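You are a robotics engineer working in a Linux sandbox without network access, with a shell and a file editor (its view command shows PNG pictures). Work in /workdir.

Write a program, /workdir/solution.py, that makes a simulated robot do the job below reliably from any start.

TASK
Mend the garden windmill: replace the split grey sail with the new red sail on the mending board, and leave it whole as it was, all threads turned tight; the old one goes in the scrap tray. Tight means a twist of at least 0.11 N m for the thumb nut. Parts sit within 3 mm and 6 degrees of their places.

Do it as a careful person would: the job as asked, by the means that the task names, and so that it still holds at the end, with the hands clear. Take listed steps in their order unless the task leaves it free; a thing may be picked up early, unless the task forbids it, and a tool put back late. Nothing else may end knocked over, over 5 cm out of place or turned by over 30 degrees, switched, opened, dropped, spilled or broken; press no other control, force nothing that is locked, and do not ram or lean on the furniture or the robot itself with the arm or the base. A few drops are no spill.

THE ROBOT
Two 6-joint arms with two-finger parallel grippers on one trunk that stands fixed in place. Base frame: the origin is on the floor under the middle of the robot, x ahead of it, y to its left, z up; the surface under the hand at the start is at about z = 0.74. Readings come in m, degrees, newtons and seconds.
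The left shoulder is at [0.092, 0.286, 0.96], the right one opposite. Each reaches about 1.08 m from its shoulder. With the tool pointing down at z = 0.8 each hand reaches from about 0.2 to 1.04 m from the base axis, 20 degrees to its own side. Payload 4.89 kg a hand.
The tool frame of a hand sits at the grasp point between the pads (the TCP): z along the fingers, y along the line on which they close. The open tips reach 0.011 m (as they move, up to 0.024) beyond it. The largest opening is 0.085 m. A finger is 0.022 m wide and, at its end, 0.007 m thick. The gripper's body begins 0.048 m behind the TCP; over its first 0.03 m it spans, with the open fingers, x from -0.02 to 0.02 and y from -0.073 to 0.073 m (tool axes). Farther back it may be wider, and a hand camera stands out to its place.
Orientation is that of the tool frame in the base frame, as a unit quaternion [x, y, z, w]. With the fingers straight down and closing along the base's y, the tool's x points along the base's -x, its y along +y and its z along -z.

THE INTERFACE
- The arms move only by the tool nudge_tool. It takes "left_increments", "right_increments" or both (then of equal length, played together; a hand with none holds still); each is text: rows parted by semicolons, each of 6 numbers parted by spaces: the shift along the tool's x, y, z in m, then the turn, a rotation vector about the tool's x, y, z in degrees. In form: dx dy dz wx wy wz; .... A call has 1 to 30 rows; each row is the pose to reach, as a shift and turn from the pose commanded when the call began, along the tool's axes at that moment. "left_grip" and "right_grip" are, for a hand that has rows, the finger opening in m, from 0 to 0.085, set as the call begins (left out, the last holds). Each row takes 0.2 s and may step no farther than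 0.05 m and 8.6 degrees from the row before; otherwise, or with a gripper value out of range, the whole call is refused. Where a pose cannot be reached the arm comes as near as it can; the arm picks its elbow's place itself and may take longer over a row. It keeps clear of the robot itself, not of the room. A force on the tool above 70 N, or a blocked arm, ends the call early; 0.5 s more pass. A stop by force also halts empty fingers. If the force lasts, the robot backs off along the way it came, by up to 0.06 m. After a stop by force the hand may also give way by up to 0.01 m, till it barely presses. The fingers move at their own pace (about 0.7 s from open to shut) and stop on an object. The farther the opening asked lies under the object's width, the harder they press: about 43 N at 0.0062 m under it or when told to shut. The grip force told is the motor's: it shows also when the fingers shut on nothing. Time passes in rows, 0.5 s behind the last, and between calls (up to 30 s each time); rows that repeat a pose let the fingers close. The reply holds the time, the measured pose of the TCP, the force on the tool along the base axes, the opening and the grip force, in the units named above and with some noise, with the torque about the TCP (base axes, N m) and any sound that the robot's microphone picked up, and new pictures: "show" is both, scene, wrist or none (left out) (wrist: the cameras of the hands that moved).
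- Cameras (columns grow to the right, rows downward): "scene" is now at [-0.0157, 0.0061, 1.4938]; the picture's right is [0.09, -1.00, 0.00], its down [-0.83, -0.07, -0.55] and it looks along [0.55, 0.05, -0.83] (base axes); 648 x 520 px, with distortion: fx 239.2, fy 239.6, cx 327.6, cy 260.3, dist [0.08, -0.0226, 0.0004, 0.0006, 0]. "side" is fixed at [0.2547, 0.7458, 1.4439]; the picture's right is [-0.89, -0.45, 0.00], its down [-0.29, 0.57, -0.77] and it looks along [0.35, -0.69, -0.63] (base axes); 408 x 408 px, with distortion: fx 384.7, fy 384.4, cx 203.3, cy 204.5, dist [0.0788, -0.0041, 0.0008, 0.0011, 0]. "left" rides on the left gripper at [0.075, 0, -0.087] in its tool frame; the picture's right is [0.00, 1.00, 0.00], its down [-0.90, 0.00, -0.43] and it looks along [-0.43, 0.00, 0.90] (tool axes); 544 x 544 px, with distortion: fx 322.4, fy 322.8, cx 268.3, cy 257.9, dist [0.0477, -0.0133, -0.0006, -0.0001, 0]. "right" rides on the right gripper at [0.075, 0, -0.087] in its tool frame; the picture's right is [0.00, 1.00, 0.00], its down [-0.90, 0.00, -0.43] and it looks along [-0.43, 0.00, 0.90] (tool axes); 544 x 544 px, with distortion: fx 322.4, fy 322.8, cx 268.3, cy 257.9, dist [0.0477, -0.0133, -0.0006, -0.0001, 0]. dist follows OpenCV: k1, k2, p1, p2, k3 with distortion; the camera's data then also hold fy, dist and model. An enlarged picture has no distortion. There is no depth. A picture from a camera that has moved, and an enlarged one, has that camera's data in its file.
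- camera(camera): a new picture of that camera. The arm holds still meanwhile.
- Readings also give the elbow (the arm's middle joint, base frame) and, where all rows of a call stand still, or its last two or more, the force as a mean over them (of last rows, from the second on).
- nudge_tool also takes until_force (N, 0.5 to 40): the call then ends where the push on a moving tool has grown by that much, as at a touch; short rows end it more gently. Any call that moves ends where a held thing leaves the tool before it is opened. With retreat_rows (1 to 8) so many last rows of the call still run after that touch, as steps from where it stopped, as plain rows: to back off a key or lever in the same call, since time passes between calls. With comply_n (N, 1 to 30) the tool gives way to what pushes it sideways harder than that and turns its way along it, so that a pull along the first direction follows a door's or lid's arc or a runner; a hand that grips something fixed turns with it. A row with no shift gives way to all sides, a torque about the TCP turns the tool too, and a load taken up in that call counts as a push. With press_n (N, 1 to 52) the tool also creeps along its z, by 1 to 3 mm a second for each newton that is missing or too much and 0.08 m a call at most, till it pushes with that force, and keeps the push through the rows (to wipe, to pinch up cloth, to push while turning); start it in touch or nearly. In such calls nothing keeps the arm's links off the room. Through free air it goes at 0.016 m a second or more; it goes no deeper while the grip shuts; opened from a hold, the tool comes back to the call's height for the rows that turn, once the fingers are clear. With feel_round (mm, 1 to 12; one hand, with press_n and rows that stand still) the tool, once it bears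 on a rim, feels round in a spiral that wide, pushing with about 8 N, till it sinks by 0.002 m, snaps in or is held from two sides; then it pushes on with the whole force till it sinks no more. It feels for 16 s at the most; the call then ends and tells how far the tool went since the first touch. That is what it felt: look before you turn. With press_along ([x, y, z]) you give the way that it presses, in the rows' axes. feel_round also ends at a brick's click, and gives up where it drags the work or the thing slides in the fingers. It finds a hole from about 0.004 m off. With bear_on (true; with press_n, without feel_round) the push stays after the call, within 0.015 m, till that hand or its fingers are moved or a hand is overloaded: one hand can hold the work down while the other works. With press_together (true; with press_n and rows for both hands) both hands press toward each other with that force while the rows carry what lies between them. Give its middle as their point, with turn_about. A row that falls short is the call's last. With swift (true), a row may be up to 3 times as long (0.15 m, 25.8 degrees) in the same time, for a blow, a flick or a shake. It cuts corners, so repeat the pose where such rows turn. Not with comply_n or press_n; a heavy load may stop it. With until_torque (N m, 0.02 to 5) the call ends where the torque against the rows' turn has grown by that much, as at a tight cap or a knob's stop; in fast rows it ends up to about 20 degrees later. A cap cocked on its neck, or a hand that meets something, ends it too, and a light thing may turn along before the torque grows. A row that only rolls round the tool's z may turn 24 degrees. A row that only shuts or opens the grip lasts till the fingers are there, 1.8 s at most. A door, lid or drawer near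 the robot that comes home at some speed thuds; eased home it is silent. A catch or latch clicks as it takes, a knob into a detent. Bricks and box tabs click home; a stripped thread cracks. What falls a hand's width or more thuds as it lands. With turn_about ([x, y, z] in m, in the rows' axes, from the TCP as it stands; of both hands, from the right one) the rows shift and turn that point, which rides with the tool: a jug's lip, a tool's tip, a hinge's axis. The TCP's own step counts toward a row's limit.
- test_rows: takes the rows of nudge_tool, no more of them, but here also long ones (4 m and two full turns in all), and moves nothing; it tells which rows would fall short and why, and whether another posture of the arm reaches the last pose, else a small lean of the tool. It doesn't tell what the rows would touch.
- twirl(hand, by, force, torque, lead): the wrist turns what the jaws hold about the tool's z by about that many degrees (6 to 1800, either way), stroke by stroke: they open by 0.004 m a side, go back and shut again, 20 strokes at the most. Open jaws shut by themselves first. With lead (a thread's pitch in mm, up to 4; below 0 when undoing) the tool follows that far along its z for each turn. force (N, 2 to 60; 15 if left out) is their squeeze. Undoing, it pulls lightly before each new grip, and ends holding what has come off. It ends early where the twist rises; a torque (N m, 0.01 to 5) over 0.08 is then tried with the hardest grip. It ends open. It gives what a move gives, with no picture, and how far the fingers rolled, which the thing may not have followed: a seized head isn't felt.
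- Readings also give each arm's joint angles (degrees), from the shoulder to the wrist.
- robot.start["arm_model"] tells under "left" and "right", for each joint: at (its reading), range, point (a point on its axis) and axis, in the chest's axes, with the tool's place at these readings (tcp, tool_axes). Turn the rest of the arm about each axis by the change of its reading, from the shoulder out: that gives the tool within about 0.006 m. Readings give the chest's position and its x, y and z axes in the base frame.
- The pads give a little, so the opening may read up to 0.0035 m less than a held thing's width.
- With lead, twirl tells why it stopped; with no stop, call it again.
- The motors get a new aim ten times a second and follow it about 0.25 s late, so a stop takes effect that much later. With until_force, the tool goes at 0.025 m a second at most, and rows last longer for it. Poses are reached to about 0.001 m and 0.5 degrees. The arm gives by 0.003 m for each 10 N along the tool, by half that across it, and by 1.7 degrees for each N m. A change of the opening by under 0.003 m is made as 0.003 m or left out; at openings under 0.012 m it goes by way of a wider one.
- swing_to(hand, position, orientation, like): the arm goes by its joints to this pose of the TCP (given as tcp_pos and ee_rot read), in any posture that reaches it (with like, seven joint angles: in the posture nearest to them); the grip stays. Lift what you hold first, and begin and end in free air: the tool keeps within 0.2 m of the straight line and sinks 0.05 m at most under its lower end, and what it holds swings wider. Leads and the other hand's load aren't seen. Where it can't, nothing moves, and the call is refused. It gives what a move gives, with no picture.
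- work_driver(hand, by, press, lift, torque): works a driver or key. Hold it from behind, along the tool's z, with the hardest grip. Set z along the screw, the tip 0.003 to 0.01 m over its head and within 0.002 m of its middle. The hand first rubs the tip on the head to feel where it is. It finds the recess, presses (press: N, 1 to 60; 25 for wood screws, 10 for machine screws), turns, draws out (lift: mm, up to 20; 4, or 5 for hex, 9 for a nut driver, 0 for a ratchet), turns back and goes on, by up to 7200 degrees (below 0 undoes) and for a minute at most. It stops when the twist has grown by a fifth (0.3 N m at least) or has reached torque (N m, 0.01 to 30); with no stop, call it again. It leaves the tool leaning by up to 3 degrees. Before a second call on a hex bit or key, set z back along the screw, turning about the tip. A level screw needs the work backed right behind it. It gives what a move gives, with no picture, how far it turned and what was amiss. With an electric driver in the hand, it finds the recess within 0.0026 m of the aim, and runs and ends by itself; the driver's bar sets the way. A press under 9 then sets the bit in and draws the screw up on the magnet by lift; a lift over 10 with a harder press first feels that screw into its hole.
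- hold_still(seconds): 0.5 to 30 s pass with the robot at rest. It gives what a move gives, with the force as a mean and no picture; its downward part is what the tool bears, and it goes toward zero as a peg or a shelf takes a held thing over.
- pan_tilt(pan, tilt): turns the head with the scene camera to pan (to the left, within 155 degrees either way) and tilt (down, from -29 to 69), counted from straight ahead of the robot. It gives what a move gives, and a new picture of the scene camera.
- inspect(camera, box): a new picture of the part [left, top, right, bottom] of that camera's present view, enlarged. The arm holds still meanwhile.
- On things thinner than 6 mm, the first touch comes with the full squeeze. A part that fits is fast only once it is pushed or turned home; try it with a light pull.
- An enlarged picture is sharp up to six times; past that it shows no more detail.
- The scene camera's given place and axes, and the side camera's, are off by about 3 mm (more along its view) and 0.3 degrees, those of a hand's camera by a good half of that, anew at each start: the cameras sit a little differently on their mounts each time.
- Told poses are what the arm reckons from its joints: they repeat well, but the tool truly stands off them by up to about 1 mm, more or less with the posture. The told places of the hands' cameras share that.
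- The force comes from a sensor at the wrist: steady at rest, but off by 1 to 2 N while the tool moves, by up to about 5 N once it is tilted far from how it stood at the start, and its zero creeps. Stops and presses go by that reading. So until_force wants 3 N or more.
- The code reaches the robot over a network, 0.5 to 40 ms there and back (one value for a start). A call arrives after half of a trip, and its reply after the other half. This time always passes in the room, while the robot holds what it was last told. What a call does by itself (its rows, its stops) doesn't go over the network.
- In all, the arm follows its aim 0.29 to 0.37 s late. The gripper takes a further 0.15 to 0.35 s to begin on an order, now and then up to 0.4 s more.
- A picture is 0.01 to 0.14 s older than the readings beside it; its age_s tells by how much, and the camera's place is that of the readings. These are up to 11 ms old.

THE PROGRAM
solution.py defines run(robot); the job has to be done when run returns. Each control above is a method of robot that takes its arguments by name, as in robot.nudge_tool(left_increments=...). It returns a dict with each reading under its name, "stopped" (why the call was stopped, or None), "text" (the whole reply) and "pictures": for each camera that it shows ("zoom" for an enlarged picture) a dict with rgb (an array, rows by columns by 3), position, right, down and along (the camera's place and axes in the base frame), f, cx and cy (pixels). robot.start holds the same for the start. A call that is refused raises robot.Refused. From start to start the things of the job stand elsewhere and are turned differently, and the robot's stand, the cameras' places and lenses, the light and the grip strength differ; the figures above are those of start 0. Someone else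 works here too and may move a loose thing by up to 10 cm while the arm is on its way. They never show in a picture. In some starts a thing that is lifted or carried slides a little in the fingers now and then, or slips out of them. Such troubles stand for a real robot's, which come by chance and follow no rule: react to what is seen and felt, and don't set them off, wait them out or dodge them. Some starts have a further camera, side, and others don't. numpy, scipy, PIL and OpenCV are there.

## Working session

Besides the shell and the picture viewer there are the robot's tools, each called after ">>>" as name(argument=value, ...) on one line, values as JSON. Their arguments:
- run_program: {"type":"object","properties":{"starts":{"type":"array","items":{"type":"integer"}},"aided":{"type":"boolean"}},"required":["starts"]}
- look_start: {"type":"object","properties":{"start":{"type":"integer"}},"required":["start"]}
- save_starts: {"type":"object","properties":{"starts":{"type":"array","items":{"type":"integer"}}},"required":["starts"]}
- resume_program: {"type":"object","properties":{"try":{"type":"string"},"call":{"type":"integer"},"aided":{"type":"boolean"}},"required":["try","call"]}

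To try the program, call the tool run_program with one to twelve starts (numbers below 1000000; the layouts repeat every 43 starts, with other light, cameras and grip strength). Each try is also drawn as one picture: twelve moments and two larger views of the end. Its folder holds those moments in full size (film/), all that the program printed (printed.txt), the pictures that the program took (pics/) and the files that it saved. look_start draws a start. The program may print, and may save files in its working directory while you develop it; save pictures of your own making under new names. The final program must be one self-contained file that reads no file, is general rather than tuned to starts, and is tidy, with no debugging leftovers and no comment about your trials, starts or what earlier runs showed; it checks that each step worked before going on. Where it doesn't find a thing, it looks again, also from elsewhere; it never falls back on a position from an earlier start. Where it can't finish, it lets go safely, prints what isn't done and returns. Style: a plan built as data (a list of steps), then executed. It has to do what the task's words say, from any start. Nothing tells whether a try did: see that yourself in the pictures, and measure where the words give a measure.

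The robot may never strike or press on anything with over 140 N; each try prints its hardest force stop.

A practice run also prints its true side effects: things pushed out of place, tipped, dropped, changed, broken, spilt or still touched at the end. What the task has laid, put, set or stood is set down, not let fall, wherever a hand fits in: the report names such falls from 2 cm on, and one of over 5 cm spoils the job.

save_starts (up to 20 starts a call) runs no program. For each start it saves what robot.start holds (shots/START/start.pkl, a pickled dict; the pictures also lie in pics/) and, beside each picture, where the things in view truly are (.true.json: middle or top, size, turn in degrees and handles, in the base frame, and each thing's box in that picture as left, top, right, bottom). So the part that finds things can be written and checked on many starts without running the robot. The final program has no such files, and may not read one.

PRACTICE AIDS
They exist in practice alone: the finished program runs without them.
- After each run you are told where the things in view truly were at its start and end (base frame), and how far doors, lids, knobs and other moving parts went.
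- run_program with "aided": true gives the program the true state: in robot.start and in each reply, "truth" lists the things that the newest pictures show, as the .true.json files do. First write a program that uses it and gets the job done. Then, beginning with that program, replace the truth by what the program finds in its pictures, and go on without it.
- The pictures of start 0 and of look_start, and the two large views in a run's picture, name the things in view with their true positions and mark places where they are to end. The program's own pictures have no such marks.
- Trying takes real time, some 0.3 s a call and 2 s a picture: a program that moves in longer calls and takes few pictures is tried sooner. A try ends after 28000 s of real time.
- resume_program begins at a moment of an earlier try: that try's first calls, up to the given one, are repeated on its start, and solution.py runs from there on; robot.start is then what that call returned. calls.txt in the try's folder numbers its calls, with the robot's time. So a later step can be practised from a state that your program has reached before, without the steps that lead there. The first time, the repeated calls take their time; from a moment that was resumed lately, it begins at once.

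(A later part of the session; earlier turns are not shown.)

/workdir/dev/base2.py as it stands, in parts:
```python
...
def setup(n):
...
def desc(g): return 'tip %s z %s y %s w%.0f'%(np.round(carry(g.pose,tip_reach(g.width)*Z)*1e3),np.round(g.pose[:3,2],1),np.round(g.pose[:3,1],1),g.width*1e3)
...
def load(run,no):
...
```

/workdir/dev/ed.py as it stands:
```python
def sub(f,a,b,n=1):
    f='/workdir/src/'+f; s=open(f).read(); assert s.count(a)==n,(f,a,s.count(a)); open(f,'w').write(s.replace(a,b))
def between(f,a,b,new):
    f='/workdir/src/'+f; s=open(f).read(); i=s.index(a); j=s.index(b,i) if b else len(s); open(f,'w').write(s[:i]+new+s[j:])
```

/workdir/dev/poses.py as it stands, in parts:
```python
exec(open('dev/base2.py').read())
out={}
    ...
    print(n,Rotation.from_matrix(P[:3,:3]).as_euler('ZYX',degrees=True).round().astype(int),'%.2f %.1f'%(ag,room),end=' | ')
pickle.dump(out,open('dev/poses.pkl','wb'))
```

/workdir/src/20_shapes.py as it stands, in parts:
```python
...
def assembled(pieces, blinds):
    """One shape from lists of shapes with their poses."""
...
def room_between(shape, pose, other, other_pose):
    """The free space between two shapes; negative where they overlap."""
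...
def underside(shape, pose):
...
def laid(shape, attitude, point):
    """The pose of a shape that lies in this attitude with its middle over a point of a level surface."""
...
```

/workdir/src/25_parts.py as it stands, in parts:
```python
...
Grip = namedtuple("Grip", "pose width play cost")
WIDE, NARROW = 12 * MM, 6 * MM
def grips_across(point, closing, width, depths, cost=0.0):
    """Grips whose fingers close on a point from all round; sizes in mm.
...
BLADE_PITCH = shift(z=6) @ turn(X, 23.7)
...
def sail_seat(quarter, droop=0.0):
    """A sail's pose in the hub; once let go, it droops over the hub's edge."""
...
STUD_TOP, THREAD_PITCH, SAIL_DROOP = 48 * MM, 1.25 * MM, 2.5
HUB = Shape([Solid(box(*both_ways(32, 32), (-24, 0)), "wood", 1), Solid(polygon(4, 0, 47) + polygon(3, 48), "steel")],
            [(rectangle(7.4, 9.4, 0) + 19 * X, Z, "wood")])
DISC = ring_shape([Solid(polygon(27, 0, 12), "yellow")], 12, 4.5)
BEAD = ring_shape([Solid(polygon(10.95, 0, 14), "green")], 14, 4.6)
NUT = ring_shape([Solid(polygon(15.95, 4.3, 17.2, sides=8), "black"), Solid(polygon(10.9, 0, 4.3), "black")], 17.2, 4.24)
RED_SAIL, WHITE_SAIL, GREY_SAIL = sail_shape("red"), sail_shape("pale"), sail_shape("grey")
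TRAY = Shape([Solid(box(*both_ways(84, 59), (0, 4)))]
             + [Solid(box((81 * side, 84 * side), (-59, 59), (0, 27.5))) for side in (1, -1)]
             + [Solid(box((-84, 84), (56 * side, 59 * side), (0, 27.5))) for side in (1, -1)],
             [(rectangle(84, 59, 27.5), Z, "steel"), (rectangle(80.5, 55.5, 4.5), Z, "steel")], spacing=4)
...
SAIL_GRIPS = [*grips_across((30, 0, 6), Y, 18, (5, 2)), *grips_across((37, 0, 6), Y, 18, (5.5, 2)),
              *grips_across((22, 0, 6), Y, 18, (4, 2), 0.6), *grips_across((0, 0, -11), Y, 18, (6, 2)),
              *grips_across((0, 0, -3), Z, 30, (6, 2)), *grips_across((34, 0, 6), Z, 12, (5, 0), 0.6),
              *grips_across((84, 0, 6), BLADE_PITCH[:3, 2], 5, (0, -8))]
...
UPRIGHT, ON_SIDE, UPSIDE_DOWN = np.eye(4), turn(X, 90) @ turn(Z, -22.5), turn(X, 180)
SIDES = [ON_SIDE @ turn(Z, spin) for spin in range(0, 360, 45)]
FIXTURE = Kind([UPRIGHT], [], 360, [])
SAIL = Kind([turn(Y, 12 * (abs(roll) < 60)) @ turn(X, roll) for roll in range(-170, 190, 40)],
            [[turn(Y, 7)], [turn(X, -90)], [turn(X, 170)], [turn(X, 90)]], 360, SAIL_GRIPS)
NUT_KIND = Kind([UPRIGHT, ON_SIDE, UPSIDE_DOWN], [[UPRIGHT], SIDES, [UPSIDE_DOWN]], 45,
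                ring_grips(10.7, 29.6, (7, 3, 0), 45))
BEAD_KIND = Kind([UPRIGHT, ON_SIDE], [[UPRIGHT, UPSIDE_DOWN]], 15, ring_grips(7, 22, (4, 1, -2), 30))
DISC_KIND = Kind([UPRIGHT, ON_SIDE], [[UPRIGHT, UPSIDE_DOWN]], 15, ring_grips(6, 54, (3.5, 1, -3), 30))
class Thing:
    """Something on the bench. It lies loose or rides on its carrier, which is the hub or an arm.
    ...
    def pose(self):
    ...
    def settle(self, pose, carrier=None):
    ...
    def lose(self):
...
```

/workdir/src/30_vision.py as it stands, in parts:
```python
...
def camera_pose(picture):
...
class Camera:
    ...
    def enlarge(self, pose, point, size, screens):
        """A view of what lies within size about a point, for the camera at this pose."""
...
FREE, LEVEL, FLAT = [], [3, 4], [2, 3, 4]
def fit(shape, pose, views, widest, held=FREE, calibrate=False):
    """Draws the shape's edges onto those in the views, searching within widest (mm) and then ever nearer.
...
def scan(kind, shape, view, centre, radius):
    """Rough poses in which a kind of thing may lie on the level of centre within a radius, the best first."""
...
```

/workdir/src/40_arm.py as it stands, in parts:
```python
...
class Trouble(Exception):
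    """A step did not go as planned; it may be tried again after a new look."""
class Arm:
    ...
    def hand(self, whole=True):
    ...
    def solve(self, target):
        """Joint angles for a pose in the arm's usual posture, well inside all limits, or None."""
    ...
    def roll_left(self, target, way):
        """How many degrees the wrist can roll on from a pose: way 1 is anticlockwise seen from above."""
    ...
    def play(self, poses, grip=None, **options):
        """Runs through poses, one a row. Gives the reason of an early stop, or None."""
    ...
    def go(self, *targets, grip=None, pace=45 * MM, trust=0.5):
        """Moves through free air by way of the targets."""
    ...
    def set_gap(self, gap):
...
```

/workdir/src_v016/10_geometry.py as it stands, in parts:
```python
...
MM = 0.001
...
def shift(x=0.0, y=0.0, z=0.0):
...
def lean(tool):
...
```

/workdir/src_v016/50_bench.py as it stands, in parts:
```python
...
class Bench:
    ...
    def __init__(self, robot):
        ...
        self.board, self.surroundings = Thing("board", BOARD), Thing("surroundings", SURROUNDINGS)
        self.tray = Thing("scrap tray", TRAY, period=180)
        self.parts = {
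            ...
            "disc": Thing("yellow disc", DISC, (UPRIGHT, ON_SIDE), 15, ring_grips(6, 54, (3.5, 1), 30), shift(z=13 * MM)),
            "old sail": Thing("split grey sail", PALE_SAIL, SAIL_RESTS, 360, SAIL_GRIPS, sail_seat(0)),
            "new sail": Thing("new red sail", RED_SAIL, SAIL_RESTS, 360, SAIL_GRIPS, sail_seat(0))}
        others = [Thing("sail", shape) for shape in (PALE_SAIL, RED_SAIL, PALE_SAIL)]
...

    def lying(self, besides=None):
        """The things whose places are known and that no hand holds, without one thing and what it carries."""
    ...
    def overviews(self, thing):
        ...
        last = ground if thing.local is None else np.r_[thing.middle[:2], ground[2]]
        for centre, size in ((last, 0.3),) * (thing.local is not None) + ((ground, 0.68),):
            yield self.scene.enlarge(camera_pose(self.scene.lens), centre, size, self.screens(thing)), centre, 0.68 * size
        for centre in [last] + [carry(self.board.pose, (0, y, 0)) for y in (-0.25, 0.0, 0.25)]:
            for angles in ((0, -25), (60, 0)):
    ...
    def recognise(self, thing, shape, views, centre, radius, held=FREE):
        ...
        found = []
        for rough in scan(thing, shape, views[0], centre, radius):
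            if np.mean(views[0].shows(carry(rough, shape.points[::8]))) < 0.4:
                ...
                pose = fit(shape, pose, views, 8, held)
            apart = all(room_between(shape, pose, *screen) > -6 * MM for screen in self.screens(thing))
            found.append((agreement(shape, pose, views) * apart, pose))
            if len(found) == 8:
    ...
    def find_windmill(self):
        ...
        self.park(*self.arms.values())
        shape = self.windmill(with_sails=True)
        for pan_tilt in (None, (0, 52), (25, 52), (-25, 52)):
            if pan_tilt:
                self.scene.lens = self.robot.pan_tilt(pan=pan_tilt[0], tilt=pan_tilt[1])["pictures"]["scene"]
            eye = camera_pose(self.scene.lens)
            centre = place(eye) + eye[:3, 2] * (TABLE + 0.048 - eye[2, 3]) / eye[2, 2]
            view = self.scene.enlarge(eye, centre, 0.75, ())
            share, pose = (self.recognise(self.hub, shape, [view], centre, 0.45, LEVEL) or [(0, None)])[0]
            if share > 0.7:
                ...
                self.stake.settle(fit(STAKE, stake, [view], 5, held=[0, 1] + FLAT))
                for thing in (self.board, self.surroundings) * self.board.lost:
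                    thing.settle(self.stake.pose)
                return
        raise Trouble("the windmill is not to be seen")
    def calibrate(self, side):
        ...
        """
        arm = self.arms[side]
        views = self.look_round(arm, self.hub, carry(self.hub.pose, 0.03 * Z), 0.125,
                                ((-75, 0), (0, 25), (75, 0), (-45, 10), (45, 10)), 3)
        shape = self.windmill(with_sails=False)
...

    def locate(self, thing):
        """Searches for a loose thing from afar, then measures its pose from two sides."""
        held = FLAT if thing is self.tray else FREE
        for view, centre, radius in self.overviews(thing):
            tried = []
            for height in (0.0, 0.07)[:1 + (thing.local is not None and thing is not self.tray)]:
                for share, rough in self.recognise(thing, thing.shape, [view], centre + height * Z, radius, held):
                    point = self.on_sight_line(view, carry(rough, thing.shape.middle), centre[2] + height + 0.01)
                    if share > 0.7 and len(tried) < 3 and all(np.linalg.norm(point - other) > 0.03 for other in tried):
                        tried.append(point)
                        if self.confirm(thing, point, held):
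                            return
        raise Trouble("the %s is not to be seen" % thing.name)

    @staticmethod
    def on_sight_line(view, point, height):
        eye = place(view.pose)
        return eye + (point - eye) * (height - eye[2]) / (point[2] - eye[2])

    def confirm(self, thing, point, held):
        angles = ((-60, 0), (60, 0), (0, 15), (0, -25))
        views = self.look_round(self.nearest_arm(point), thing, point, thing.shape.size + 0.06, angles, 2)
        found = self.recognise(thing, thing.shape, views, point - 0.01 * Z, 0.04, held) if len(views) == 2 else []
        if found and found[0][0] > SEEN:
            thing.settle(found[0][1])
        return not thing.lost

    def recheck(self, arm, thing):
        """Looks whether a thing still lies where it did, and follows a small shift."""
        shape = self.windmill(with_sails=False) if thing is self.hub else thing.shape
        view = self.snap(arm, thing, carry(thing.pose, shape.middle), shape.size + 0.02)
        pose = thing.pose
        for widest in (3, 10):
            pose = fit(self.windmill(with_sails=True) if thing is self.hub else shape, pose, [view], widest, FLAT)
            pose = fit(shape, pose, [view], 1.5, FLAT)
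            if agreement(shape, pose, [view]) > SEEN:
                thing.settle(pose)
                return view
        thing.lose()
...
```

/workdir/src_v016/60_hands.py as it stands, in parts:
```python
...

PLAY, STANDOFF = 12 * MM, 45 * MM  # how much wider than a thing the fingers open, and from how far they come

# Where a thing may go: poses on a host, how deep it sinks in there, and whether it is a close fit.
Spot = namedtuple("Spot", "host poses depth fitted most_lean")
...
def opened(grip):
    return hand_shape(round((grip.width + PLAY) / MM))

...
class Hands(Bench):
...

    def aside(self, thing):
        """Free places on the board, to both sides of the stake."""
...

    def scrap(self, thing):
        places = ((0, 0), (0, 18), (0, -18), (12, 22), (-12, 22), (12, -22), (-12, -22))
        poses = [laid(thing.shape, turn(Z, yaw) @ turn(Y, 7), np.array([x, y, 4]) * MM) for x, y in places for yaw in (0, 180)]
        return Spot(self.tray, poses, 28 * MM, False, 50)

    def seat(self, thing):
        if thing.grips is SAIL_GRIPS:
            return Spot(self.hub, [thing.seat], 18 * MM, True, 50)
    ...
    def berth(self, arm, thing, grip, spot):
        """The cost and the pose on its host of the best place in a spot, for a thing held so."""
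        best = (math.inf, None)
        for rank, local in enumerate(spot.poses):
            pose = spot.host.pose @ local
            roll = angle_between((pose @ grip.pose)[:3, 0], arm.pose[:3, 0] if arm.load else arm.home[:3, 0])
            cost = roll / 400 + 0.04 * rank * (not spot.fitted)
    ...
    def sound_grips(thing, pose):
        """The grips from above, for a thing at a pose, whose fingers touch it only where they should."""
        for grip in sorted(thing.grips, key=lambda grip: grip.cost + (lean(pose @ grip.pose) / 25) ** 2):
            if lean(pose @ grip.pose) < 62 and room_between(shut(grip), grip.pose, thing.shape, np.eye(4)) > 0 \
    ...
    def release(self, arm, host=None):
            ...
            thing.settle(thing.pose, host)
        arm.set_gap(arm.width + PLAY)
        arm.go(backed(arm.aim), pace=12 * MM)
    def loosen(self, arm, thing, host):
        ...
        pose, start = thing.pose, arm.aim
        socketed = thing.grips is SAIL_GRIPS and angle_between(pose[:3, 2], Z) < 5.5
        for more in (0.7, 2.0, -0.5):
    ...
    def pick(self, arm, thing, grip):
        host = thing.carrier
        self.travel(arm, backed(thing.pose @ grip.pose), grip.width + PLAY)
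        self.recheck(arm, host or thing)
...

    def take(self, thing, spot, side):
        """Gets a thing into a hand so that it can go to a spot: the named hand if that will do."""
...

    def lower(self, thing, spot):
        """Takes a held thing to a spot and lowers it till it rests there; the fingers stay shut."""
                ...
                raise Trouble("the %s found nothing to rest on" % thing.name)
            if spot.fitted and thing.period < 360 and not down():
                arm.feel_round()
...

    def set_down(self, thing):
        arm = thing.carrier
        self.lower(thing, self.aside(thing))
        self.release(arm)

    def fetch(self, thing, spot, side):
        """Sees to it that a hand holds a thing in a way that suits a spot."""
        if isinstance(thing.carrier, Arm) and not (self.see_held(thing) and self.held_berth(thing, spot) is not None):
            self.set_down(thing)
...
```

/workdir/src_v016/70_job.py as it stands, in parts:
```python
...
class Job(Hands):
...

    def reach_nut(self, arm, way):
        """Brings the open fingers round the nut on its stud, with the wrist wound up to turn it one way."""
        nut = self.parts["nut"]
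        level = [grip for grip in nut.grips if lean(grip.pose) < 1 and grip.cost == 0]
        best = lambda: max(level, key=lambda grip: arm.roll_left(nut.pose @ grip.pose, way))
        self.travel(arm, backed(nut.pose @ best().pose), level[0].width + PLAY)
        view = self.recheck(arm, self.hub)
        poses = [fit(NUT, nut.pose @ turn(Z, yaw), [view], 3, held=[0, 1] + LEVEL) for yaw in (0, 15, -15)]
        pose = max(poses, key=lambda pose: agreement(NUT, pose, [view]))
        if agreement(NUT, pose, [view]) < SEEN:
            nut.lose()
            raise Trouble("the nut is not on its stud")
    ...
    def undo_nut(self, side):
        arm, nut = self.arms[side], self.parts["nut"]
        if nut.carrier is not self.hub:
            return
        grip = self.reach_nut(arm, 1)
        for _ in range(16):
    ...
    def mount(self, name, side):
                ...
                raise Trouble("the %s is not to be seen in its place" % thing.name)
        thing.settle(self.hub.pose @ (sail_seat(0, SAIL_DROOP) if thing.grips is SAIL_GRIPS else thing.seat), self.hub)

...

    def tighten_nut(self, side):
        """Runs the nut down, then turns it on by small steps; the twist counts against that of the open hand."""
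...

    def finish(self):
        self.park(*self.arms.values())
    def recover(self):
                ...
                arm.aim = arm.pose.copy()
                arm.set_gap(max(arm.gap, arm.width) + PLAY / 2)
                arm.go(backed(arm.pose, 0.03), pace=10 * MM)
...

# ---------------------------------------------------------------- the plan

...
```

```bash
cd /workdir && cat > /tmp/e2.py <<'E'
exec(open('/workdir/dev/ed.py').read())
sub('25_parts.py','[[UPRIGHT, UPSIDE_DOWN]]','[[UPRIGHT], SIDES]',2)
between('50_bench.py','        self.tray = Thing(','    def lying(','''        self.tray = Thing("scrap tray", TRAY, FIXTURE._replace(period=180))
        self.parts = {"nut": Thing("thumb nut", NUT, NUT_KIND, shift(z=39 * MM)),
                      "bead": Thing("green bead", BEAD, BEAD_KIND, shift(z=25 * MM)),
                      "disc": Thing("yellow disc", DISC, DISC_KIND, shift(z=13 * MM)),
                      "old sail": Thing("split grey sail", GREY_SAIL, SAIL, sail_seat(0)),
                      "new sail": Thing("new red sail", RED_SAIL, SAIL, sail_seat(0))}
        others = [Thing("sail", shape, SAIL) for shape in (WHITE_SAIL, RED_SAIL, WHITE_SAIL)]
        self.things = [self.hub, self.stake, self.board, self.surroundings, self.tray, *self.parts.values(), *others]
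        self.hub.local = np.eye(4)
        for quarter, sail in enumerate([self.parts["old sail"], *others]):
            sail.settle(sail_seat(quarter, SAIL_DROOP), self.hub)
        for name in ("nut", "bead", "disc"):
            self.parts[name].settle(self.parts[name].seat, self.hub)

    def windmill(self, with_sails):
        """The shape of the hub with what it carries now. The sails sit loosely, so exact fits leave them out."""
        pieces, blinds = [(HUB, np.eye(4))], []
        for thing in self.things:
            if thing.carrier is self.hub:
                (pieces if with_sails or thing.kind is not SAIL else blinds).append((thing.shape, thing.local))
        return assembled(pieces, blinds)

''')
sub('50_bench.py','scan(thing, shape,','scan(thing.kind, shape,')
sub('50_bench.py','''            apart = all(room_between(shape, pose, *screen) > -6 * MM for screen in self.screens(thing))
''','''            apart = all(room_between(shape, pose, other, at) > -6 * MM
                        for other, at in self.screens(thing) if other is not HUB)
''')
sub('50_bench.py','''        shape = self.windmill(with_sails=True)
        for pan_tilt in''','''        shape = self.windmill(with_sails=True)
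        level, held = (TABLE + 0.048, LEVEL) if self.board.lost else (underside(HUB, self.hub.pose), FLAT)
        for pan_tilt in''')
sub('50_bench.py','(TABLE + 0.048 - eye[2, 3])','(level - eye[2, 3])')
sub('50_bench.py','centre, 0.45, LEVEL)','centre, 0.45, held)')
sub('50_bench.py','''                for thing in (self.board, self.surroundings) * self.board.lost:
                    thing.settle(self.stake.pose)
''','''                if self.board.lost:
                    self.board.settle(self.stake.pose)
                    self.surroundings.settle(self.stake.pose)
''')
between('50_bench.py','    def locate(','    def recheck(','''    def locate(self, thing):
        """Searches for a loose thing from afar, then measures its pose from two sides.

        A part that was lost over its seat may have fallen into it, so that is looked at first.
        """
        held = FLAT if thing is self.tray else FREE
        fallen = thing.local is not None and thing is not self.tray
        if fallen and self.off_seat(thing) < 0.03:
            seat = carry(self.hub.pose @ thing.seat, thing.shape.middle)
            if self.confirm(thing, seat + 0.008 * Z, held):
                return
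        for view, centre, radius in self.overviews(thing):
            tried = []
            for level in (centre, centre + 0.07 * Z) if fallen else (centre,):
                for share, rough in self.recognise(thing, thing.shape, [view], level, radius, held):
                    eye, middle = place(view.pose), carry(rough, thing.shape.middle)
                    point = eye + (middle - eye) * (level[2] + 0.01 - eye[2]) / (middle[2] - eye[2])
                    if share > 0.7 and len(tried) < 3 and all(np.linalg.norm(point - old) > 0.03 for old in tried):
                        tried.append(point)
                        if self.confirm(thing, point, held):
                            return
        raise Trouble("the %s is not to be seen" % thing.name)

    def off_seat(self, thing):
        """How far a part's middle is from the upright line through its seat."""
        return np.linalg.norm((thing.middle - carry(self.hub.pose @ thing.seat, thing.shape.middle))[:2])

    def confirm(self, thing, point, held):
        angles = ((-60, 0), (60, 0), (0, 15), (0, -25))
        views = self.look_round(self.nearest_arm(point), thing, point, thing.shape.size + 0.06, angles, 2)
        found = self.recognise(thing, thing.shape, views, point - 0.01 * Z, 0.04, held) if len(views) == 2 else []
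        if found and found[0][0] > SEEN:
            thing.settle(found[0][1])
            if thing.seat is not None and self.off_seat(thing) < 4 * MM and thing.middle[2] > self.hub.pose[2, 3] - 0.01:
                thing.settle(thing.pose, self.hub)
        return not thing.lost

''')
sub('50_bench.py','''        for centre, size in ((last, 0.3),) * (thing.local is not None) + ((ground, 0.68),):
            yield self.scene.enlarge(camera_pose(self.scene.lens), centre, size, self.screens(thing)), centre, 0.68 * size
''','''        for centre, size in [(ground, 0.68)] if thing.local is None else [(last, 0.3), (ground, 0.68)]:
            view = self.scene.enlarge(camera_pose(self.scene.lens), centre, size, self.screens(thing))
            yield view, centre, 0.68 * size
''')
# ---- hands
between('60_hands.py','PLAY, STANDOFF','# Where a thing','''STANDOFF = 45 * MM  # from how far the open fingers come

''')
sub('60_hands.py','(grip.width + PLAY) / MM','(grip.width + grip.play) / MM')
between('60_hands.py','    def aside(','    def scrap(','''    def aside(self, thing, rank=0):
        """Free places on the board, to both sides of the stake, for a thing in one of its rests."""
        places = ((90, 170), (-85, 180), (90, 250), (-85, 260), (-105, 10), (115, 10), (-30, -270), (-30, -150))
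        poses = [laid(thing.shape, turn(Z, yaw) @ rest, np.array([x, y, 2]) * MM)
                 for x, y in places for yaw in range(0, 360, 90) for rest in thing.kind.rests[rank]]
        return Spot(self.board, poses, 10 * MM, False, 58)

''')
sub('60_hands.py','''        poses = [laid(thing.shape, turn(Z, yaw) @ turn(Y, 7), np.array([x, y, 4]) * MM) for x, y in places for yaw in (0, 180)]
''','''        poses = [laid(thing.shape, turn(Z, yaw) @ rest, np.array([x, y, 4]) * MM)
                 for rest, in thing.kind.rests for x, y in places for yaw in (0, 180)]
''')
sub('60_hands.py','if thing.grips is SAIL_GRIPS:','if thing.kind is SAIL:')
sub('60_hands.py','sorted(thing.grips,','sorted(thing.kind.grips,')
sub('60_hands.py','arm.set_gap(arm.width + PLAY)','arm.set_gap(arm.width + NARROW)')
sub('60_hands.py','thing.grips is SAIL_GRIPS and','thing.kind is SAIL and')
sub('60_hands.py','grip.pose), grip.width + PLAY)','grip.pose), grip.width + grip.play)')
sub('60_hands.py','thing.period < 360','thing.kind is not SAIL')
between('60_hands.py','    def take(','    def lower(','''    def hand_over(self, giver, taker, thing, giving, taking, pose):
        self.pick(giver, thing, giving)
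        self.travel(giver, pose @ inverse(thing.local))
        self.travel(taker, backed(pose @ taking.pose, 0.07), taking.width + taking.play, alone=False)
        if not self.see_held(thing, taker):
            raise Trouble("the %s hand cannot make out the %s" % (taker.side, thing.name))
        self.seize(taker, thing, taking)
        self.release(giver)
        self.see_held(thing)

    def pick_for(self, arms, thing, spot):
        """Picks a thing up with the first of the arms that can then put it in a spot; tells whether one could."""
        for arm in arms:
            grip = self.direct_grip(arm, thing, spot)
            if grip:
                self.pick(arm, thing, grip)
                return True
        return False

    def take(self, thing, spot, side):
        """Gets a thing into a hand so that it can go to a spot: the named hand if that will do.

        A sail that lies awkwardly is passed from hand to hand. Failing that, a thing is first laid down anew.
        """
        arms = sorted(self.arms.values(), key=lambda arm: arm.side != side)
        for _ in range(3):
            if thing.lost:
                self.locate(thing)
            if self.pick_for(arms, thing, spot):
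                return
            for giver, taker in (arms, arms[::-1]) if thing.kind is SAIL else ():
                plan = self.relay(giver, taker, thing, spot)
                if plan:
                    self.hand_over(giver, taker, thing, *plan)
                    return
            if not any(self.pick_for(arms, thing, self.aside(thing, rank)) for rank in range(len(thing.kind.rests))):
                break
            self.set_down(thing)
            thing.lose()
        thing.lose()
        raise Trouble("no hand can take hold of the %s" % thing.name)

    def held_berth(self, thing, spot):
        arm = thing.carrier
        return self.berth(arm, thing, Grip(inverse(thing.local), arm.width, NARROW, 0), spot)[1]

''')
between('60_hands.py','    def set_down(','    def fetch(','''    def set_down(self, thing):
        """Lays a held thing on the board, in the best rest that its grip allows."""
        arm = thing.carrier
        spots = [self.aside(thing, rank) for rank in range(len(thing.kind.rests))]
        self.lower(thing, next((spot for spot in spots if self.held_berth(thing, spot) is not None), spots[0]))
        self.release(arm)

''')
# ---- job
between('70_job.py','    def reach_nut(','        view = self.recheck(arm, self.hub)','''    def reach_nut(self, arm, way):
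        """Brings the open fingers round the nut on its stud, with the wrist wound up to turn it one way."""
        nut = self.parts["nut"]
        nut.local = turn(Z, heading(nut.local[:3, 0])) @ shift(z=nut.local[2, 3])
        level = [grip for grip in nut.kind.grips if lean(grip.pose) < 1 and grip.cost == 0]

        def best():
            return max(level, key=lambda grip: arm.roll_left(nut.pose @ grip.pose, way))

        self.travel(arm, backed(nut.pose @ best().pose), level[0].width + WIDE)
''')
sub('70_job.py','''        if nut.carrier is not self.hub:
            return
        grip''','''        if nut.lost:
            self.locate(nut)
        if nut.carrier is not self.hub:
            return
        grip''')
sub('70_job.py','grip.width + PLAY','grip.width + WIDE',2)
sub('70_job.py','arm.width) + PLAY / 2','arm.width) + NARROW')
between('70_job.py','        thing.settle(self.hub.pose @ (sail_seat','    def tighten_nut(','''        thing.settle(self.hub.pose @ (sail_seat(0, SAIL_DROOP) if thing.kind is SAIL else thing.seat), self.hub)

    def in_place(self, thing):
        if isinstance(thing.carrier, Arm):
            return False
        off = inverse(self.hub.pose @ thing.seat) @ thing.pose
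        if thing.kind is SAIL:
            point, askew = np.zeros(3), np.linalg.norm(rotation_vector(off))
        else:
            point, askew = thing.shape.middle, abs(wrapped(angle_between(off[:3, 2], Z), 180))
        return np.linalg.norm(carry(off, point) - point) < 3 * MM and askew < 6

    def start_nut(self, side):
        """Sets the nut on the stud's tip and turns it till its thread has caught."""
        nut = self.parts["nut"]
        if nut.lost:
            self.locate(nut)
        if nut.carrier is self.hub and angle_between(nut.pose[:3, 2], Z) < 8:
            return
        poses = [turn(Z, yaw) @ shift(z=STUD_TOP - 1 * MM) for yaw in range(0, 360, 45)]
        arm = self.fetch(nut, Spot(self.hub, poses, 1 * MM, True, 10), side)
        wound = max(poses, key=lambda pose: arm.roll_left(self.hub.pose @ pose @ inverse(nut.local), -1))
        self.lower(nut, Spot(self.hub, [wound], 1 * MM, True, 12))
        arm.play([shift(z=-0.7 * MM) @ arm.aim] * 2)
        self.turn_nut(arm, -280)
        if not self.nut_holds(arm, 3):
            raise Trouble("the nut's thread has not caught")
        self.release(arm, self.hub)

''')
sub('70_job.py','''        arm = self.arms[side]
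        grip = self.reach_nut(arm, -1)
''','''        self.start_nut(side)
        arm = self.arms[side]
        grip = self.reach_nut(arm, -1)
''')
between('70_job.py','    def finish(','# ---------------------------------------------------------------- the plan','''    def check_work(self, side):
        """Views the windmill from two sides to see that all parts sit in their places, and then the tray."""
        arm = self.arms[side]
        views = self.look_round(arm, self.hub, carry(self.hub.pose, (0.02, 0, 0.02)), 0.19, AROUND, 2)
        self.hub.settle(fit(self.windmill(with_sails=False), self.hub.pose, views, 4, FLAT))
        for name in ("new sail", "disc", "bead", "nut"):
            thing = self.parts[name]
            for view in views:
                view.screens = [screen for screen in view.screens if screen[0] is not thing.shape] + self.screens(thing)
        self.discard("old sail", "right")

    def finish(self):
        self.park(*self.arms.values())

    def recover(self):
        """After a trouble, opens any fingers that carry nothing, and draws them back."""
        for arm in self.arms.values():
            arm.rest()
            if not arm.load and distance(arm.pose, arm.home) > 0.02:
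                arm.aim = arm.pose.copy()
                arm.set_gap(max(arm.gap, arm.width) + NARROW)
                arm.go(backed(arm.pose, 0.03), pace=10 * MM)
        self.survey()


''')
E
python3 /tmp/e2.py && cat > dev/t_all.py <<'E'
exec(open('dev/base2.py').read())
PS=pickle.load(open('dev/poses.pkl','rb'))
for n in map(int,sys.argv[1:]):
    j,red=setup(n)
    for name,xy in (('nut',(90,170)),('bead',(-85,180)),('disc',(90,250))):
        th=j.parts[name]; th.settle(laid(th.shape,UPRIGHT,place(j.board.pose)+np.r_[xy,0]*MM))
    th=j.parts['old sail']; o=plan(j,th,j.scrap(th),'right'); th.lose()
    th=j.parts['new sail']; th.settle(PS[n]); p=plan(j,th,j.seat(th),'right')
    print(n,p.replace('  ',' '),'' if o.startswith('right') and float(o.split('cost ')[2][:3])<1 else '| OLD '+o,flush=True)
E
sed -i 's/w%.0f.%(\(.*\),g.width\*1e3)/w%.0f+%.0f'"'"'%(\1,g.width*1e3,g.play*1e3)/' dev/base2.py; grep -n "def desc" dev/base2.py; (python3 dev/t_all.py $(seq 0 2 42) > /tmp/a.txt &  python3 dev/t_all.py $(seq 1 2 42) > /tmp/b.txt; wait); sort -n /tmp/a.txt /tmp/b.txt | sed 's/ z \[[^]]*\] y \[[^]]*\]//g' | cut -c1-170
```

```text
17:def desc(g): return 'tip %s z %s y %s w%.0f+%.0f'%(np.round(carry(g.pose,tip_reach(g.width)*Z)*1e3),np.round(g.pose[:3,2],1),np.round(g.pose[:3,1],1),g.width*1e3,g.play*1e3)
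0 right tip [31. 0. 1.] w18+12 yaw 30 lean 7 cost 0.1 -> yaw 45 lean 15 cost 0.5 (0.8s) 
1 right tip [30. 0. 1.] w18+12 yaw -124 lean 23 cost 0.8 -> yaw 45 lean 0 cost 0.1 (0.4s) 
2 right tip [31. 0. 1.] w18+12 yaw 8 lean 13 cost 0.3 -> yaw 45 lean 15 cost 0.5 (0.3s) 
3 right tip [30. 0. 1.] w18+12 yaw 3 lean 20 cost 0.6 -> yaw 45 lean 0 cost 0.1 (0.8s) 
4 right tip [22. 0. 4.] w18+12 yaw -56 lean 43 cost 3.2 -> yaw 45 lean 0 cost 0.1 (1.0s) 
5 right tip [31. 0. 1.] w18+12 yaw 67 lean 27 cost 1.2 -> yaw 45 lean 15 cost 0.5 (1.0s) 
6 right tip [30. 0. 1.] w18+12 yaw 141 lean 17 cost 0.5 -> yaw 45 lean 0 cost 0.1 (0.7s) 
7 RELAY right tip [ 1. 2. -3.] w30+6 lean 32 | tip [30. 0. 1.] w18+12 | meet [ 0.49 -0.19 0.95] leans 45 (3.2s) 
8 right tip [30. 0. 4.] w18+12 yaw 90 lean 8 cost 0.1 -> yaw 45 lean 0 cost 0.1 (0.5s) 
9 right tip [30. 0. 1.] w18+12 yaw -120 lean 28 cost 1.3 -> yaw 45 lean 0 cost 0.1 (0.5s) 
10 right tip [31. 0. 1.] w18+12 yaw -39 lean 28 cost 1.3 -> yaw 45 lean 15 cost 0.5 (0.6s) 
11 right tip [30. 0. 4.] w18+12 yaw 94 lean 10 cost 0.2 -> yaw 45 lean 0 cost 0.1 (0.4s) 
12 right tip [37. 0. 1.] w18+6 yaw 124 lean 20 cost 0.8 -> yaw 45 lean 0 cost 0.1 (0.9s) 
13 RELAY right tip [ 0. 6. -3.] w30+12 lean 1 | tip [36. 0. 1.] w18+12 | meet [ 0.53 -0.14 0.94] leans 45 (2.3s) 
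14 right tip [31. 0. 1.] w18+12 yaw 80 lean 27 cost 1.2 -> yaw 45 lean 15 cost 0.5 (0.4s) 
15 right tip [30. 0. 1.] w18+12 yaw 96 lean 7 cost 0.1 -> yaw 45 lean 0 cost 0.1 (0.6s) 
16 right tip [30. 0. 4.] w18+12 yaw 90 lean 0 cost 0.0 -> yaw 45 lean 0 cost 0.1 (1.0s) 
17 right tip [30. 0. 4.] w18+12 yaw 90 lean 0 cost 0.0 -> yaw 45 lean 0 cost 0.1 (1.0s) 
18 right tip [31. 0. 1.] w18+12 yaw 26 lean 31 cost 1.6 -> yaw 45 lean 15 cost 0.5 (0.6s) 
19 right tip [30. 0. 1.] w18+12 yaw 133 lean 18 cost 0.5 -> yaw 45 lean 0 cost 0.1 (0.3s) 
20 right tip [31. 0. 1.] w18+12 yaw -127 lean 31 cost 1.6 -> yaw 45 lean 15 cost 0.5 (0.5s) 
21 NONE (4.6s) | OLD right tip [30.  0.  1.] w18+12 yaw 45 lean 2 cost 0.0 -> yaw -68 lean 7 cost 1.0 (1.5s)
22 right tip [30. 0. 1.] w18+12 yaw 147 lean 16 cost 0.4 -> yaw 45 lean 0 cost 0.1 (0.4s) 
23 right tip [30. 0. 1.] w18+12 yaw -110 lean 27 cost 1.2 -> yaw -135 lean 0 cost 0.3 (2.6s) 
24 right tip [31. 0. 1.] w18+12 yaw 158 lean 31 cost 1.6 -> yaw 45 lean 15 cost 0.5 (0.4s) 
25 right tip [30. 0. 4.] w18+12 yaw -102 lean 18 cost 0.7 -> yaw 45 lean 0 cost 0.1 (0.5s) 
26 right tip [30. 0. 1.] w18+12 yaw -122 lean 14 cost 0.3 -> yaw 45 lean 0 cost 0.1 (0.4s) 
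27 right tip [30. 0. 4.] w18+12 yaw 90 lean 0 cost 0.0 -> yaw 45 lean 0 cost 0.1 (0.5s) 
28 right tip [31. 0. 1.] w18+12 yaw 28 lean 13 cost 0.3 -> yaw 45 lean 15 cost 0.5 (0.4s) 
29 right tip [30. 0. 4.] w18+12 yaw -144 lean 18 cost 0.7 -> yaw 45 lean 0 cost 0.1 (0.4s) 
30 right tip [31. 0. 1.] w18+12 yaw 121 lean 15 cost 0.3 -> yaw 45 lean 15 cost 0.5 (0.4s) 
31 right tip [31. 0. 1.] w18+12 yaw 139 lean 8 cost 0.1 -> yaw 45 lean 15 cost 0.5 (0.6s) 
32 right tip [31. 0. 1.] w18+12 yaw 75 lean 8 cost 0.1 -> yaw 45 lean 15 cost 0.5 (0.4s) 
33 right tip [31. 0. 4.] w18+6 yaw 111 lean 28 cost 2.6 -> yaw 45 lean 15 cost 0.5 (1.2s) 
34 right tip [30. 0. 4.] w18+12 yaw 125 lean 18 cost 0.7 -> yaw 45 lean 0 cost 0.1 (0.5s) 
35 right tip [31. 0. 1.] w18+12 yaw 140 lean 7 cost 0.1 -> yaw 45 lean 15 cost 0.5 (0.8s) 
36 NONE (4.3s) 
37 RELAY right tip [84. 0. 6.] w5+12 lean 24 | tip [30. 0. 1.] w18+12 | meet [ 0.59 -0.09 0.95] leans 57 (2.5s) 
38 right tip [30. 0. 4.] w18+12 yaw 125 lean 10 cost 0.2 -> yaw 45 lean 0 cost 0.1 (0.4s) 
39 RELAY right tip [ 2. 0. -5.] w18+12 lean 18 | tip [31. 0. 1.] w18+12 | meet [ 0.55 -0.14 0.97] leans 75 (2.8s) 
40 right tip [30. 0. 4.] w18+12 yaw 6 lean 0 cost 0.0 -> yaw -135 lean 0 cost 0.3 (0.6s) 
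41 NONE (5.1s) 
42 RELAY right tip [ 1. 2. -3.] w30+6 lean 32 | tip [30. 0. 1.] w18+12 | meet [ 0.54 -0.19 0.95] leans 45 (2.7s) 
```

```bash
cd /workdir && cat > /tmp/e3.py <<'E'
exec(open('/workdir/dev/ed.py').read())
between('25_parts.py','SAIL_GRIPS = ','# Kinds of','''SAIL_GRIPS = [*grips_across((30, 0, 6), Y, 18, (5, 2)), *grips_across((37, 0, 6), Y, 18, (5.5, 2)),  # the arm's sides
              *(grip for x in (22, 13, 4) for grip in grips_across((x, 0, 6), Y, 18, (4, 2), 1.2 - x / 36)),
              *grips_across((34, 0, 6), Z, 12, (5, 0), 0.6),                                         # its faces
              *grips_across((0, 0, -11), Y, 18, (6, 2)), *grips_across((0, 0, -3), Z, 30, (6, 2)),   # the peg
              *grips_across((84, 0, 6), BLADE_PITCH[:3, 2], 5, (0, -8), 0.6)]                        # the blade

''')
E
python3 /tmp/e3.py; (python3 dev/t_all.py 21 36 41 12 > /tmp/a.txt &  python3 dev/t_all.py 4 7 37 33 > /tmp/b.txt; wait); sort -n /tmp/a.txt /tmp/b.txt | cut -c1-220; python3 - <<'E'
import json,glob
from PIL import Image
ims=[]
for n in (21,36,41,37):
    f=f'/workdir/shots/{n}/pics/000_scene'; T=json.load(open(f+'.true.json'))['things']
    b=[t for t in T if t['name']=='red sail' and t['centre'][2]<0.8][0]['box']; cx,cy=(b[0]+b[2])//2,(b[1]+b[3])//2
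    ims.append(Image.open(f+'.png').convert('RGB').crop((cx-45,cy-45,cx+45,cy+45)).resize((360,360),Image.BICUBIC))
m=Image.new('RGB',(1440,360)); [m.paste(i,(360*k,0)) for k,i in enumerate(ims)]; m.save('/workdir/pics/m.png')
E
```

```text
4 right tip [22. 0. 4.] z [ 0. 0. -1.] y [ 0. -1. -0.] w18+12 yaw -56 lean 43 cost 3.2 -> yaw 45 lean 0 cost 0.1 (1.3s) 
7 RELAY right tip [34. -0. 6.] z [0. 1. 0.] y [0. 0. 1.] w12+12 lean 33 | tip [4. 0. 2.] z [ 0. 0. -1.] y [ 0. -1. -0.] w18+12 | meet [ 0.48 -0.19 0.94] leans 45 (3.8s) 
12 right tip [37. 0. 1.] z [ 0. 0. -1.] y [ 0. -1. -0.] w18+6 yaw 124 lean 20 cost 0.8 -> yaw 45 lean 0 cost 0.1 (1.3s) 
21 right tip [4. 0. 4.] z [ 0. 0. -1.] y [ 0. -1. -0.] w18+12 yaw 177 lean 28 cost 1.3 -> yaw 45 lean 0 cost 0.2 (1.4s) | OLD right tip [30.  0.  1.] z [ 0.  0. -1.] y [ 0. -1. -0.] w18+12 yaw 45 lean 2 cost 0.0 -> yaw -
33 right tip [4. 0. 4.] z [ 0. 0. -1.] y [ 0. -1. -0.] w18+12 yaw 104 lean 28 cost 1.7 -> yaw 45 lean 0 cost 0.2 (1.3s) 
36 right tip [4. 0. 4.] z [ 0. 0. -1.] y [ 0. -1. -0.] w18+12 yaw 8 lean 26 cost 1.8 -> yaw 45 lean 0 cost 0.2 (1.8s) 
37 RELAY right tip [84. 0. 6.] z [0. 0.9 0.4] y [ 0. -0.4 0.9] w5+12 lean 24 | tip [30. 0. 1.] z [ 0. 0. -1.] y [ 0. -1. -0.] w18+12 | meet [ 0.59 -0.09 0.95] leans 57 (2.8s) 
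41 NONE (7.1s) 
```

View /workdir/pics/m.png

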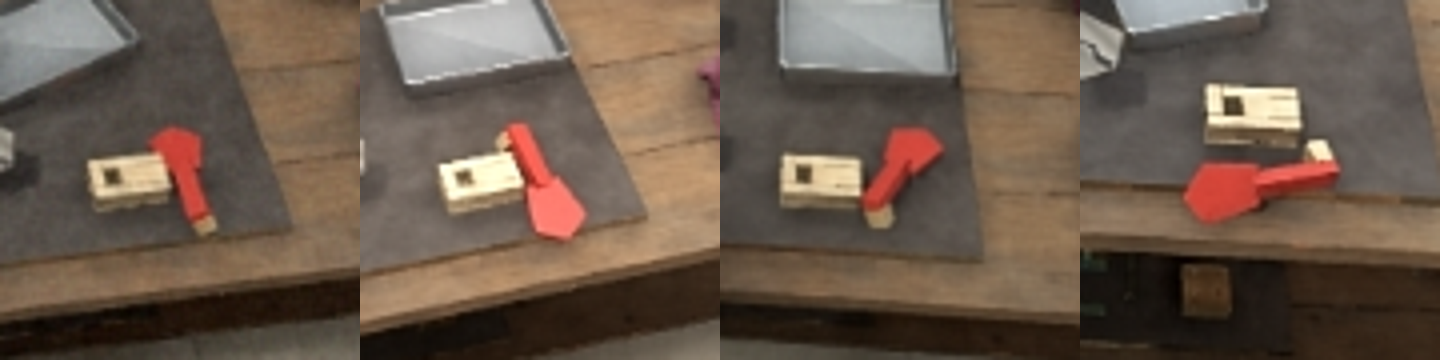

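```bash
cd /workdir && cat > dev/t4.py <<'E'
exec(open('dev/base2.py').read())
PS=pickle.load(open('dev/poses.pkl','rb')); n=int(sys.argv[1])
j,red=setup(n)
for name in ('nut','bead','disc','old sail'): j.parts[name].lose()
th=j.parts['new sail']; th.settle(PS[n]); out=[]
for g in j.sound_grips(th,th.pose):
    T=th.pose@g.pose
    r=[j.room(s,a,th)*1e3 for s,a in ((shut(g),T),(opened(g),T),(opened(g),backed(T,.02)))]
    out.append((min(r),desc(g),'lean %.0f'%lean(T),np.round(r,1),[a.solve(T) is not None for a in j.arms.values()]))
for o in sorted(out,key=lambda o:-o[0])[:8]: print(*o[1:])
print(np.round(carry(inverse(j.board.pose)@th.pose,[[-.007,.009,0],[.03,.009,0],[.03,-.009,0],[.0945,.0228,.016],[.0945,-.0228,-.004]])*1e3,1))
E
python3 dev/t4.py 41
```

```text
tip [34.  0.  6.] z [0.5 0.9 0. ] y [ 0. -0.  1.] w12+6 lean 56 [ 5.5  3.9 11.7] [True, True]
tip [34.  0.  6.] z [0.5 0.9 0. ] y [ 0.  0. -1.] w12+6 lean 56 [3.7 3.7 3.7] [True, True]
tip [34.  0.  6.] z [0.5 0.9 0. ] y [ 0. -0.  1.] w12+12 lean 56 [ 5.5  1.5 11.7] [True, True]
tip [34.  0.  6.] z [0.5 0.9 0. ] y [ 0.  0. -1.] w12+12 lean 56 [3.7 1.5 3.7] [True, True]
tip [37.  4.  6.] z [0.5 0.9 0. ] y [ 0. -0.  1.] w12+6 lean 56 [ 2.7  1.1 11.8] [True, True]
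tip [37.  4.  6.] z [0.5 0.9 0. ] y [ 0.  0. -1.] w12+6 lean 56 [2.7 1.1 3.7] [False, True]
tip [37.  4.  6.] z [0.5 0.9 0. ] y [ 0. -0.  1.] w12+12 lean 56 [ 2.7 -1.3  9.8] [True, True]
tip [37.  4.  6.] z [0.5 0.9 0. ] y [ 0.  0. -1.] w12+12 lean 56 [ 2.7 -1.3  3.7] [False, True]
[[-119.9 -236.2   17.8]
 [ -88.5 -254.3   10.2]
 [ -94.5 -268.5   19.6]
 [ -22.7 -269.     3.2]
 [ -46.  -312.4   10.3]]
```

```bash
cd /workdir && cat > /tmp/e4.py <<'E'
exec(open('/workdir/dev/ed.py').read())
sub('25_parts.py','''              *grips_across((84, 0, 6), BLADE_PITCH[:3, 2], 5, (0, -8), 0.6)]                        # the blade
''','''              *grips_across((84, 0, 6), BLADE_PITCH[:3, 2], 5, (0, -8), 0.6),                        # the blade
              *grips_across((94, 0, 6), BLADE_PITCH[:3, 1], 49, (3, 0.5), 2.0)]
''')
sub('60_hands.py','''        best = (math.inf, None)
        for rank''','''        best = (math.inf, None)
        if spot.fitted and np.linalg.norm(place(grip.pose)) > FIRM_REACH:
            return best
        for rank''')
sub('60_hands.py','''STANDOFF = 45 * MM  # from how far the open fingers come
''','''STANDOFF = 45 * MM    # from how far the open fingers come
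FIRM_REACH = 60 * MM  # how far from its peg a sail may be held to be pushed home
''')
E
python3 /tmp/e4.py; cat >> dev/base2.py <<'E'

def mock_take(j,th,spot,side):
    """runs Hands.take with imaginary moves"""
    out=[]; t=time.time()
    def pick(arm,thing,g):
        T=thing.pose@g.pose; out.append('%s %s lean %.0f'%(arm.side[0],desc(g).split(' z ')[0]+' w%.0f+%.0f'%(g.width*1e3,g.play*1e3),lean(T)))
        arm.pose=T; arm.load=thing; arm.width=g.width; thing.settle(thing.pose,arm)
    def lower(thing,sp):
        b=j.held_berth(thing,sp); arm=thing.carrier; arm.pose=shift(z=-.002)@sp.host.pose@b@inverse(thing.local); out.append('down %s lean %.0f'%(Rotation.from_matrix(b[:3,:3]).as_euler('ZYX',degrees=True).round(),lean(arm.pose)))
    def release(arm,host=None): th=arm.load; th.settle(th.pose); arm.load=None; arm.pose=arm.home.copy()
    def over(gv,tk,thing,a,b,pose): out.append('RELAY %s %s lean %.0f -> %s'%(gv.side[0],desc(a).split(' z ')[0]+' w%.0f'%(a.width*1e3),lean(thing.pose@a.pose),desc(b).split(' z ')[0]))
    def locate(thing):
        P=thing.pose
        if thing.kind is SAIL and P[2,2]>0.9: P=laid(thing.shape,turn(Z,heading(P[:3,0]))@turn(Y,12)@turn(X,-32),np.r_[thing.middle[:2],0.752])
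        thing.settle(P)
    j.pick,j.lower,j.release,j.hand_over,j.locate=pick,lower,release,over,locate
    try: j.take(th,spot,side)
    except Trouble: out.append('FAIL')
    for a in j.arms.values(): a.load=None; a.pose=a.home.copy()
    return '; '.join(out)+' (%.0fs)'%(time.time()-t)
E
cat > dev/t_drop.py <<'E'
exec(open('dev/base2.py').read())
PS=pickle.load(open('dev/poses.pkl','rb')); rng=np.random.default_rng(int(sys.argv[1]))
def fresh(n):
    j,red=setup(n)
    for name,xy in (('nut',(90,170)),('bead',(-85,180)),('disc',(90,250))):
        th=j.parts[name]; th.settle(laid(th.shape,UPRIGHT,place(j.board.pose)+np.r_[xy,0]*MM))
    j.parts['old sail'].lose(); return j
if sys.argv[1]=='0':
    j=fresh(41); th=j.parts['new sail']; th.settle(PS[41]); print(41,mock_take(j,th,j.seat(th),'right'))
for name,atts in (('bead',[ON_SIDE@turn(Z,s) for s in (0,7,15)]),('nut',[ON_SIDE,UPSIDE_DOWN]),('new sail',[turn(Y,-1)@turn(X,-90),turn(X,170),turn(X,90),turn(Y,12)@turn(X,-32)])):
  for att in atts:
    for k in range(int(sys.argv[2])):
        n=rng.integers(43); j=fresh(n); th=j.parts[name]; th.lose()
        while True:
            xy=rng.uniform((-.14,-.3),(.14,.3)); yaw=rng.uniform(0,360); P=laid(th.shape,turn(Z,yaw)@att,place(j.board.pose)+np.r_[xy,0])
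            if j.room(th.shape,shift(z=.003)@P,th)>0.002: break
        th.settle(P)
        sp=j.seat(th) if name!='nut' else Spot(j.hub,[turn(Z, yaw) @ shift(z=STUD_TOP - 1 * MM) for yaw in range(0, 360, 45)],MM,True,10)
        print(name,Rotation.from_matrix(att[:3,:3]).as_euler('ZYX',degrees=True).round().astype(int),n,(xy*1e3).astype(int),int(yaw),mock_take(j,th,sp,'left' if name!='new sail' else 'right'),flush=True)
E
(python3 dev/t_drop.py 0 2 > /tmp/a.txt 2>&1 &  python3 dev/t_drop.py 1 2 > /tmp/b.txt 2>&1; wait); sort /tmp/a.txt /tmp/b.txt | sed 's/  */ /g; s/\.\([] ]\)/\1/g; s/tip //g' | cut -c1-220
```

```text
 ^^^^^^^^^^^^^^
 ^^^^^^^^^^^^^^
 ~~~~^^^^^^^^
 ~~~~^^^^^^^^
 ~~~~~~^^^^^^^^^^^^^^^^^^^^^^^^^^^^^
 ~~~~~~^^^^^^^^^^^^^^^^^^^^^^^^^^^^^
 if SURROUNDINGS.clearance(carry(inverse(self.surroundings.pose), besides.middle)) < 0.04:
 if SURROUNDINGS.clearance(carry(inverse(self.surroundings.pose), besides.middle)) < 0.04:
 if j.room(th.shape,shift(z=.003)@P,th)>0.002: break
 if j.room(th.shape,shift(z=.003)@P,th)>0.002: break
 return carry(self.pose, self.shape.middle)
 return carry(self.pose, self.shape.middle)
 return np.asarray(points, float) @ pose[:3, :3].T + pose[:3, 3]
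 return np.asarray(points, float) @ pose[:3, :3].T + pose[:3, 3]
 File "/workdir/dev/t_drop.py", line 16, in <module>
 File "/workdir/dev/t_drop.py", line 16, in <module>
 File "/workdir/src/10_geometry.py", line 45, in carry
 File "/workdir/src/10_geometry.py", line 45, in carry
 File "/workdir/src/25_parts.py", line 134, in middle
 File "/workdir/src/25_parts.py", line 134, in middle
 File "/workdir/src/50_bench.py", line 48, in room
 File "/workdir/src/50_bench.py", line 48, in room
41 r [34 0 6] w12+12 lean 56; down [ 0 0 -90] lean 30; RELAY r [ 2 6 -3] w30 lean 15 -> [37 0 1] (18s)
Traceback (most recent call last):
Traceback (most recent call last):
TypeError: 'NoneType' object is not subscriptable
TypeError: 'NoneType' object is not subscriptable
bead [ 0 8 90] 12 [77 67] 330 FAIL (6s)
bead [ 0 8 90] 22 [ 32 -69] 358 FAIL (6s)
bead [ 0 8 90] 23 [-128 17] 165 l [ 0 -1 7] w22+12 lean 15; down [-0 22 90] lean 0; l [ 2 -4 7] w22+12 lean 0; down [-0 22 90] lean 0; l [ 2 -4 7] w22+12 lean 0; down [-0 22 90] lean 0; FAIL (8s)
bead [ 0 8 90] 27 [134 111] 234 l [-1 2 8] w22+12 lean 21; down [-0 22 90] lean 15; l [ 2 -4 7] w22+12 lean 0; down [-0 22 90] lean 0; l [ 2 -4 7] w22+12 lean 0; down [-0 22 90] lean 0; FAIL (11s)
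bead [ 0 16 90] 11 [-139 214] 12 l [-1 1 8] w22+12 lean 45 (1s)
bead [ 0 16 90] 11 [-55 -27] 48 FAIL (5s)
bead [ 0 16 90] 17 [134 276] 260 l [ 2 -4 7] w22+12 lean 7; down [-0 22 90] lean 0; l [ 2 -4 7] w22+12 lean 0; down [-0 22 90] lean 0; l [ 2 -4 7] w22+12 lean 0; down [-0 22 90] lean 0; FAIL (8s)
bead [ 0 16 90] 35 [-132 -225] 241 l [-1 1 8] w22+12 lean 45 (1s)
bead [ 0 22 90] 20 [ 126 -213] 341 FAIL (4s)
bead [ 0 22 90] 22 [-52 -46] 297 l [ 0 -1 6] w22+12 lean 45 (2s)
bead [ 0 22 90] 27 [64 26] 336 FAIL (5s)
bead [ 0 22 90] 36 [ -64 -275] 5 l [ 2 -4 7] w22+12 lean 0; down [-0 22 90] lean 0; l [ 2 -4 7] w22+12 lean 0; down [-0 22 90] lean 0; l [ 2 -4 7] w22+12 lean 0; down [-0 22 90] lean 0; FAIL (8s)
nut [ 0 0 180] 11 [-123 -98] 54 l [-0 -0 14] w30+12 lean 0; down [ 90 0 180] lean 0; l [-0 0 14] w30+12 lean 0; down [ 90 0 180] lean 0; l [-0 0 14] w30+12 lean 0; down [ 90 0 180] lean 0; FAIL (17s)
nut [ 0 0 180] 37 [ 40 131] 300 FAIL (8s)
nut [ 0 0 180] 8 [ 25 -285] 242 l [-0 0 14] w30+12 lean 0; down [-90 0 180] lean 0; l [-0 0 14] w30+12 lean 0; down [-90 0 180] lean 0; l [-0 0 14] w30+12 lean 0; down [-90 0 180] lean 0; FAIL (17s)
nut [ 0 0 180] 9 [-125 -57] 71 l [-0 -0 14] w30+12 lean 0; down [ 90 0 180] lean 0; l [-0 0 14] w30+12 lean 0; down [ 90 0 180] lean 0; l [-0 0 14] w30+12 lean 0; down [ 90 0 180] lean 0; FAIL (18s)
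nut [ 0 22 90] 15 [-67 203] 183 l [ 1 -2 9] w30+12 lean 45; down [0 0 0] lean 45; l [0 0 4] w30+12 lean 0 (4s)
nut [ 0 22 90] 2 [ 89 109] 283 FAIL (4s)
nut [ 0 22 90] 29 [-45 -65] 320 FAIL (5s)
nut [ 0 22 90] 36 [ -31 -218] 259 l [ 0 0 11] w30+12 lean 45; down [0 0 0] lean 45; l [0 0 4] w30+12 lean 0 (4s)
```

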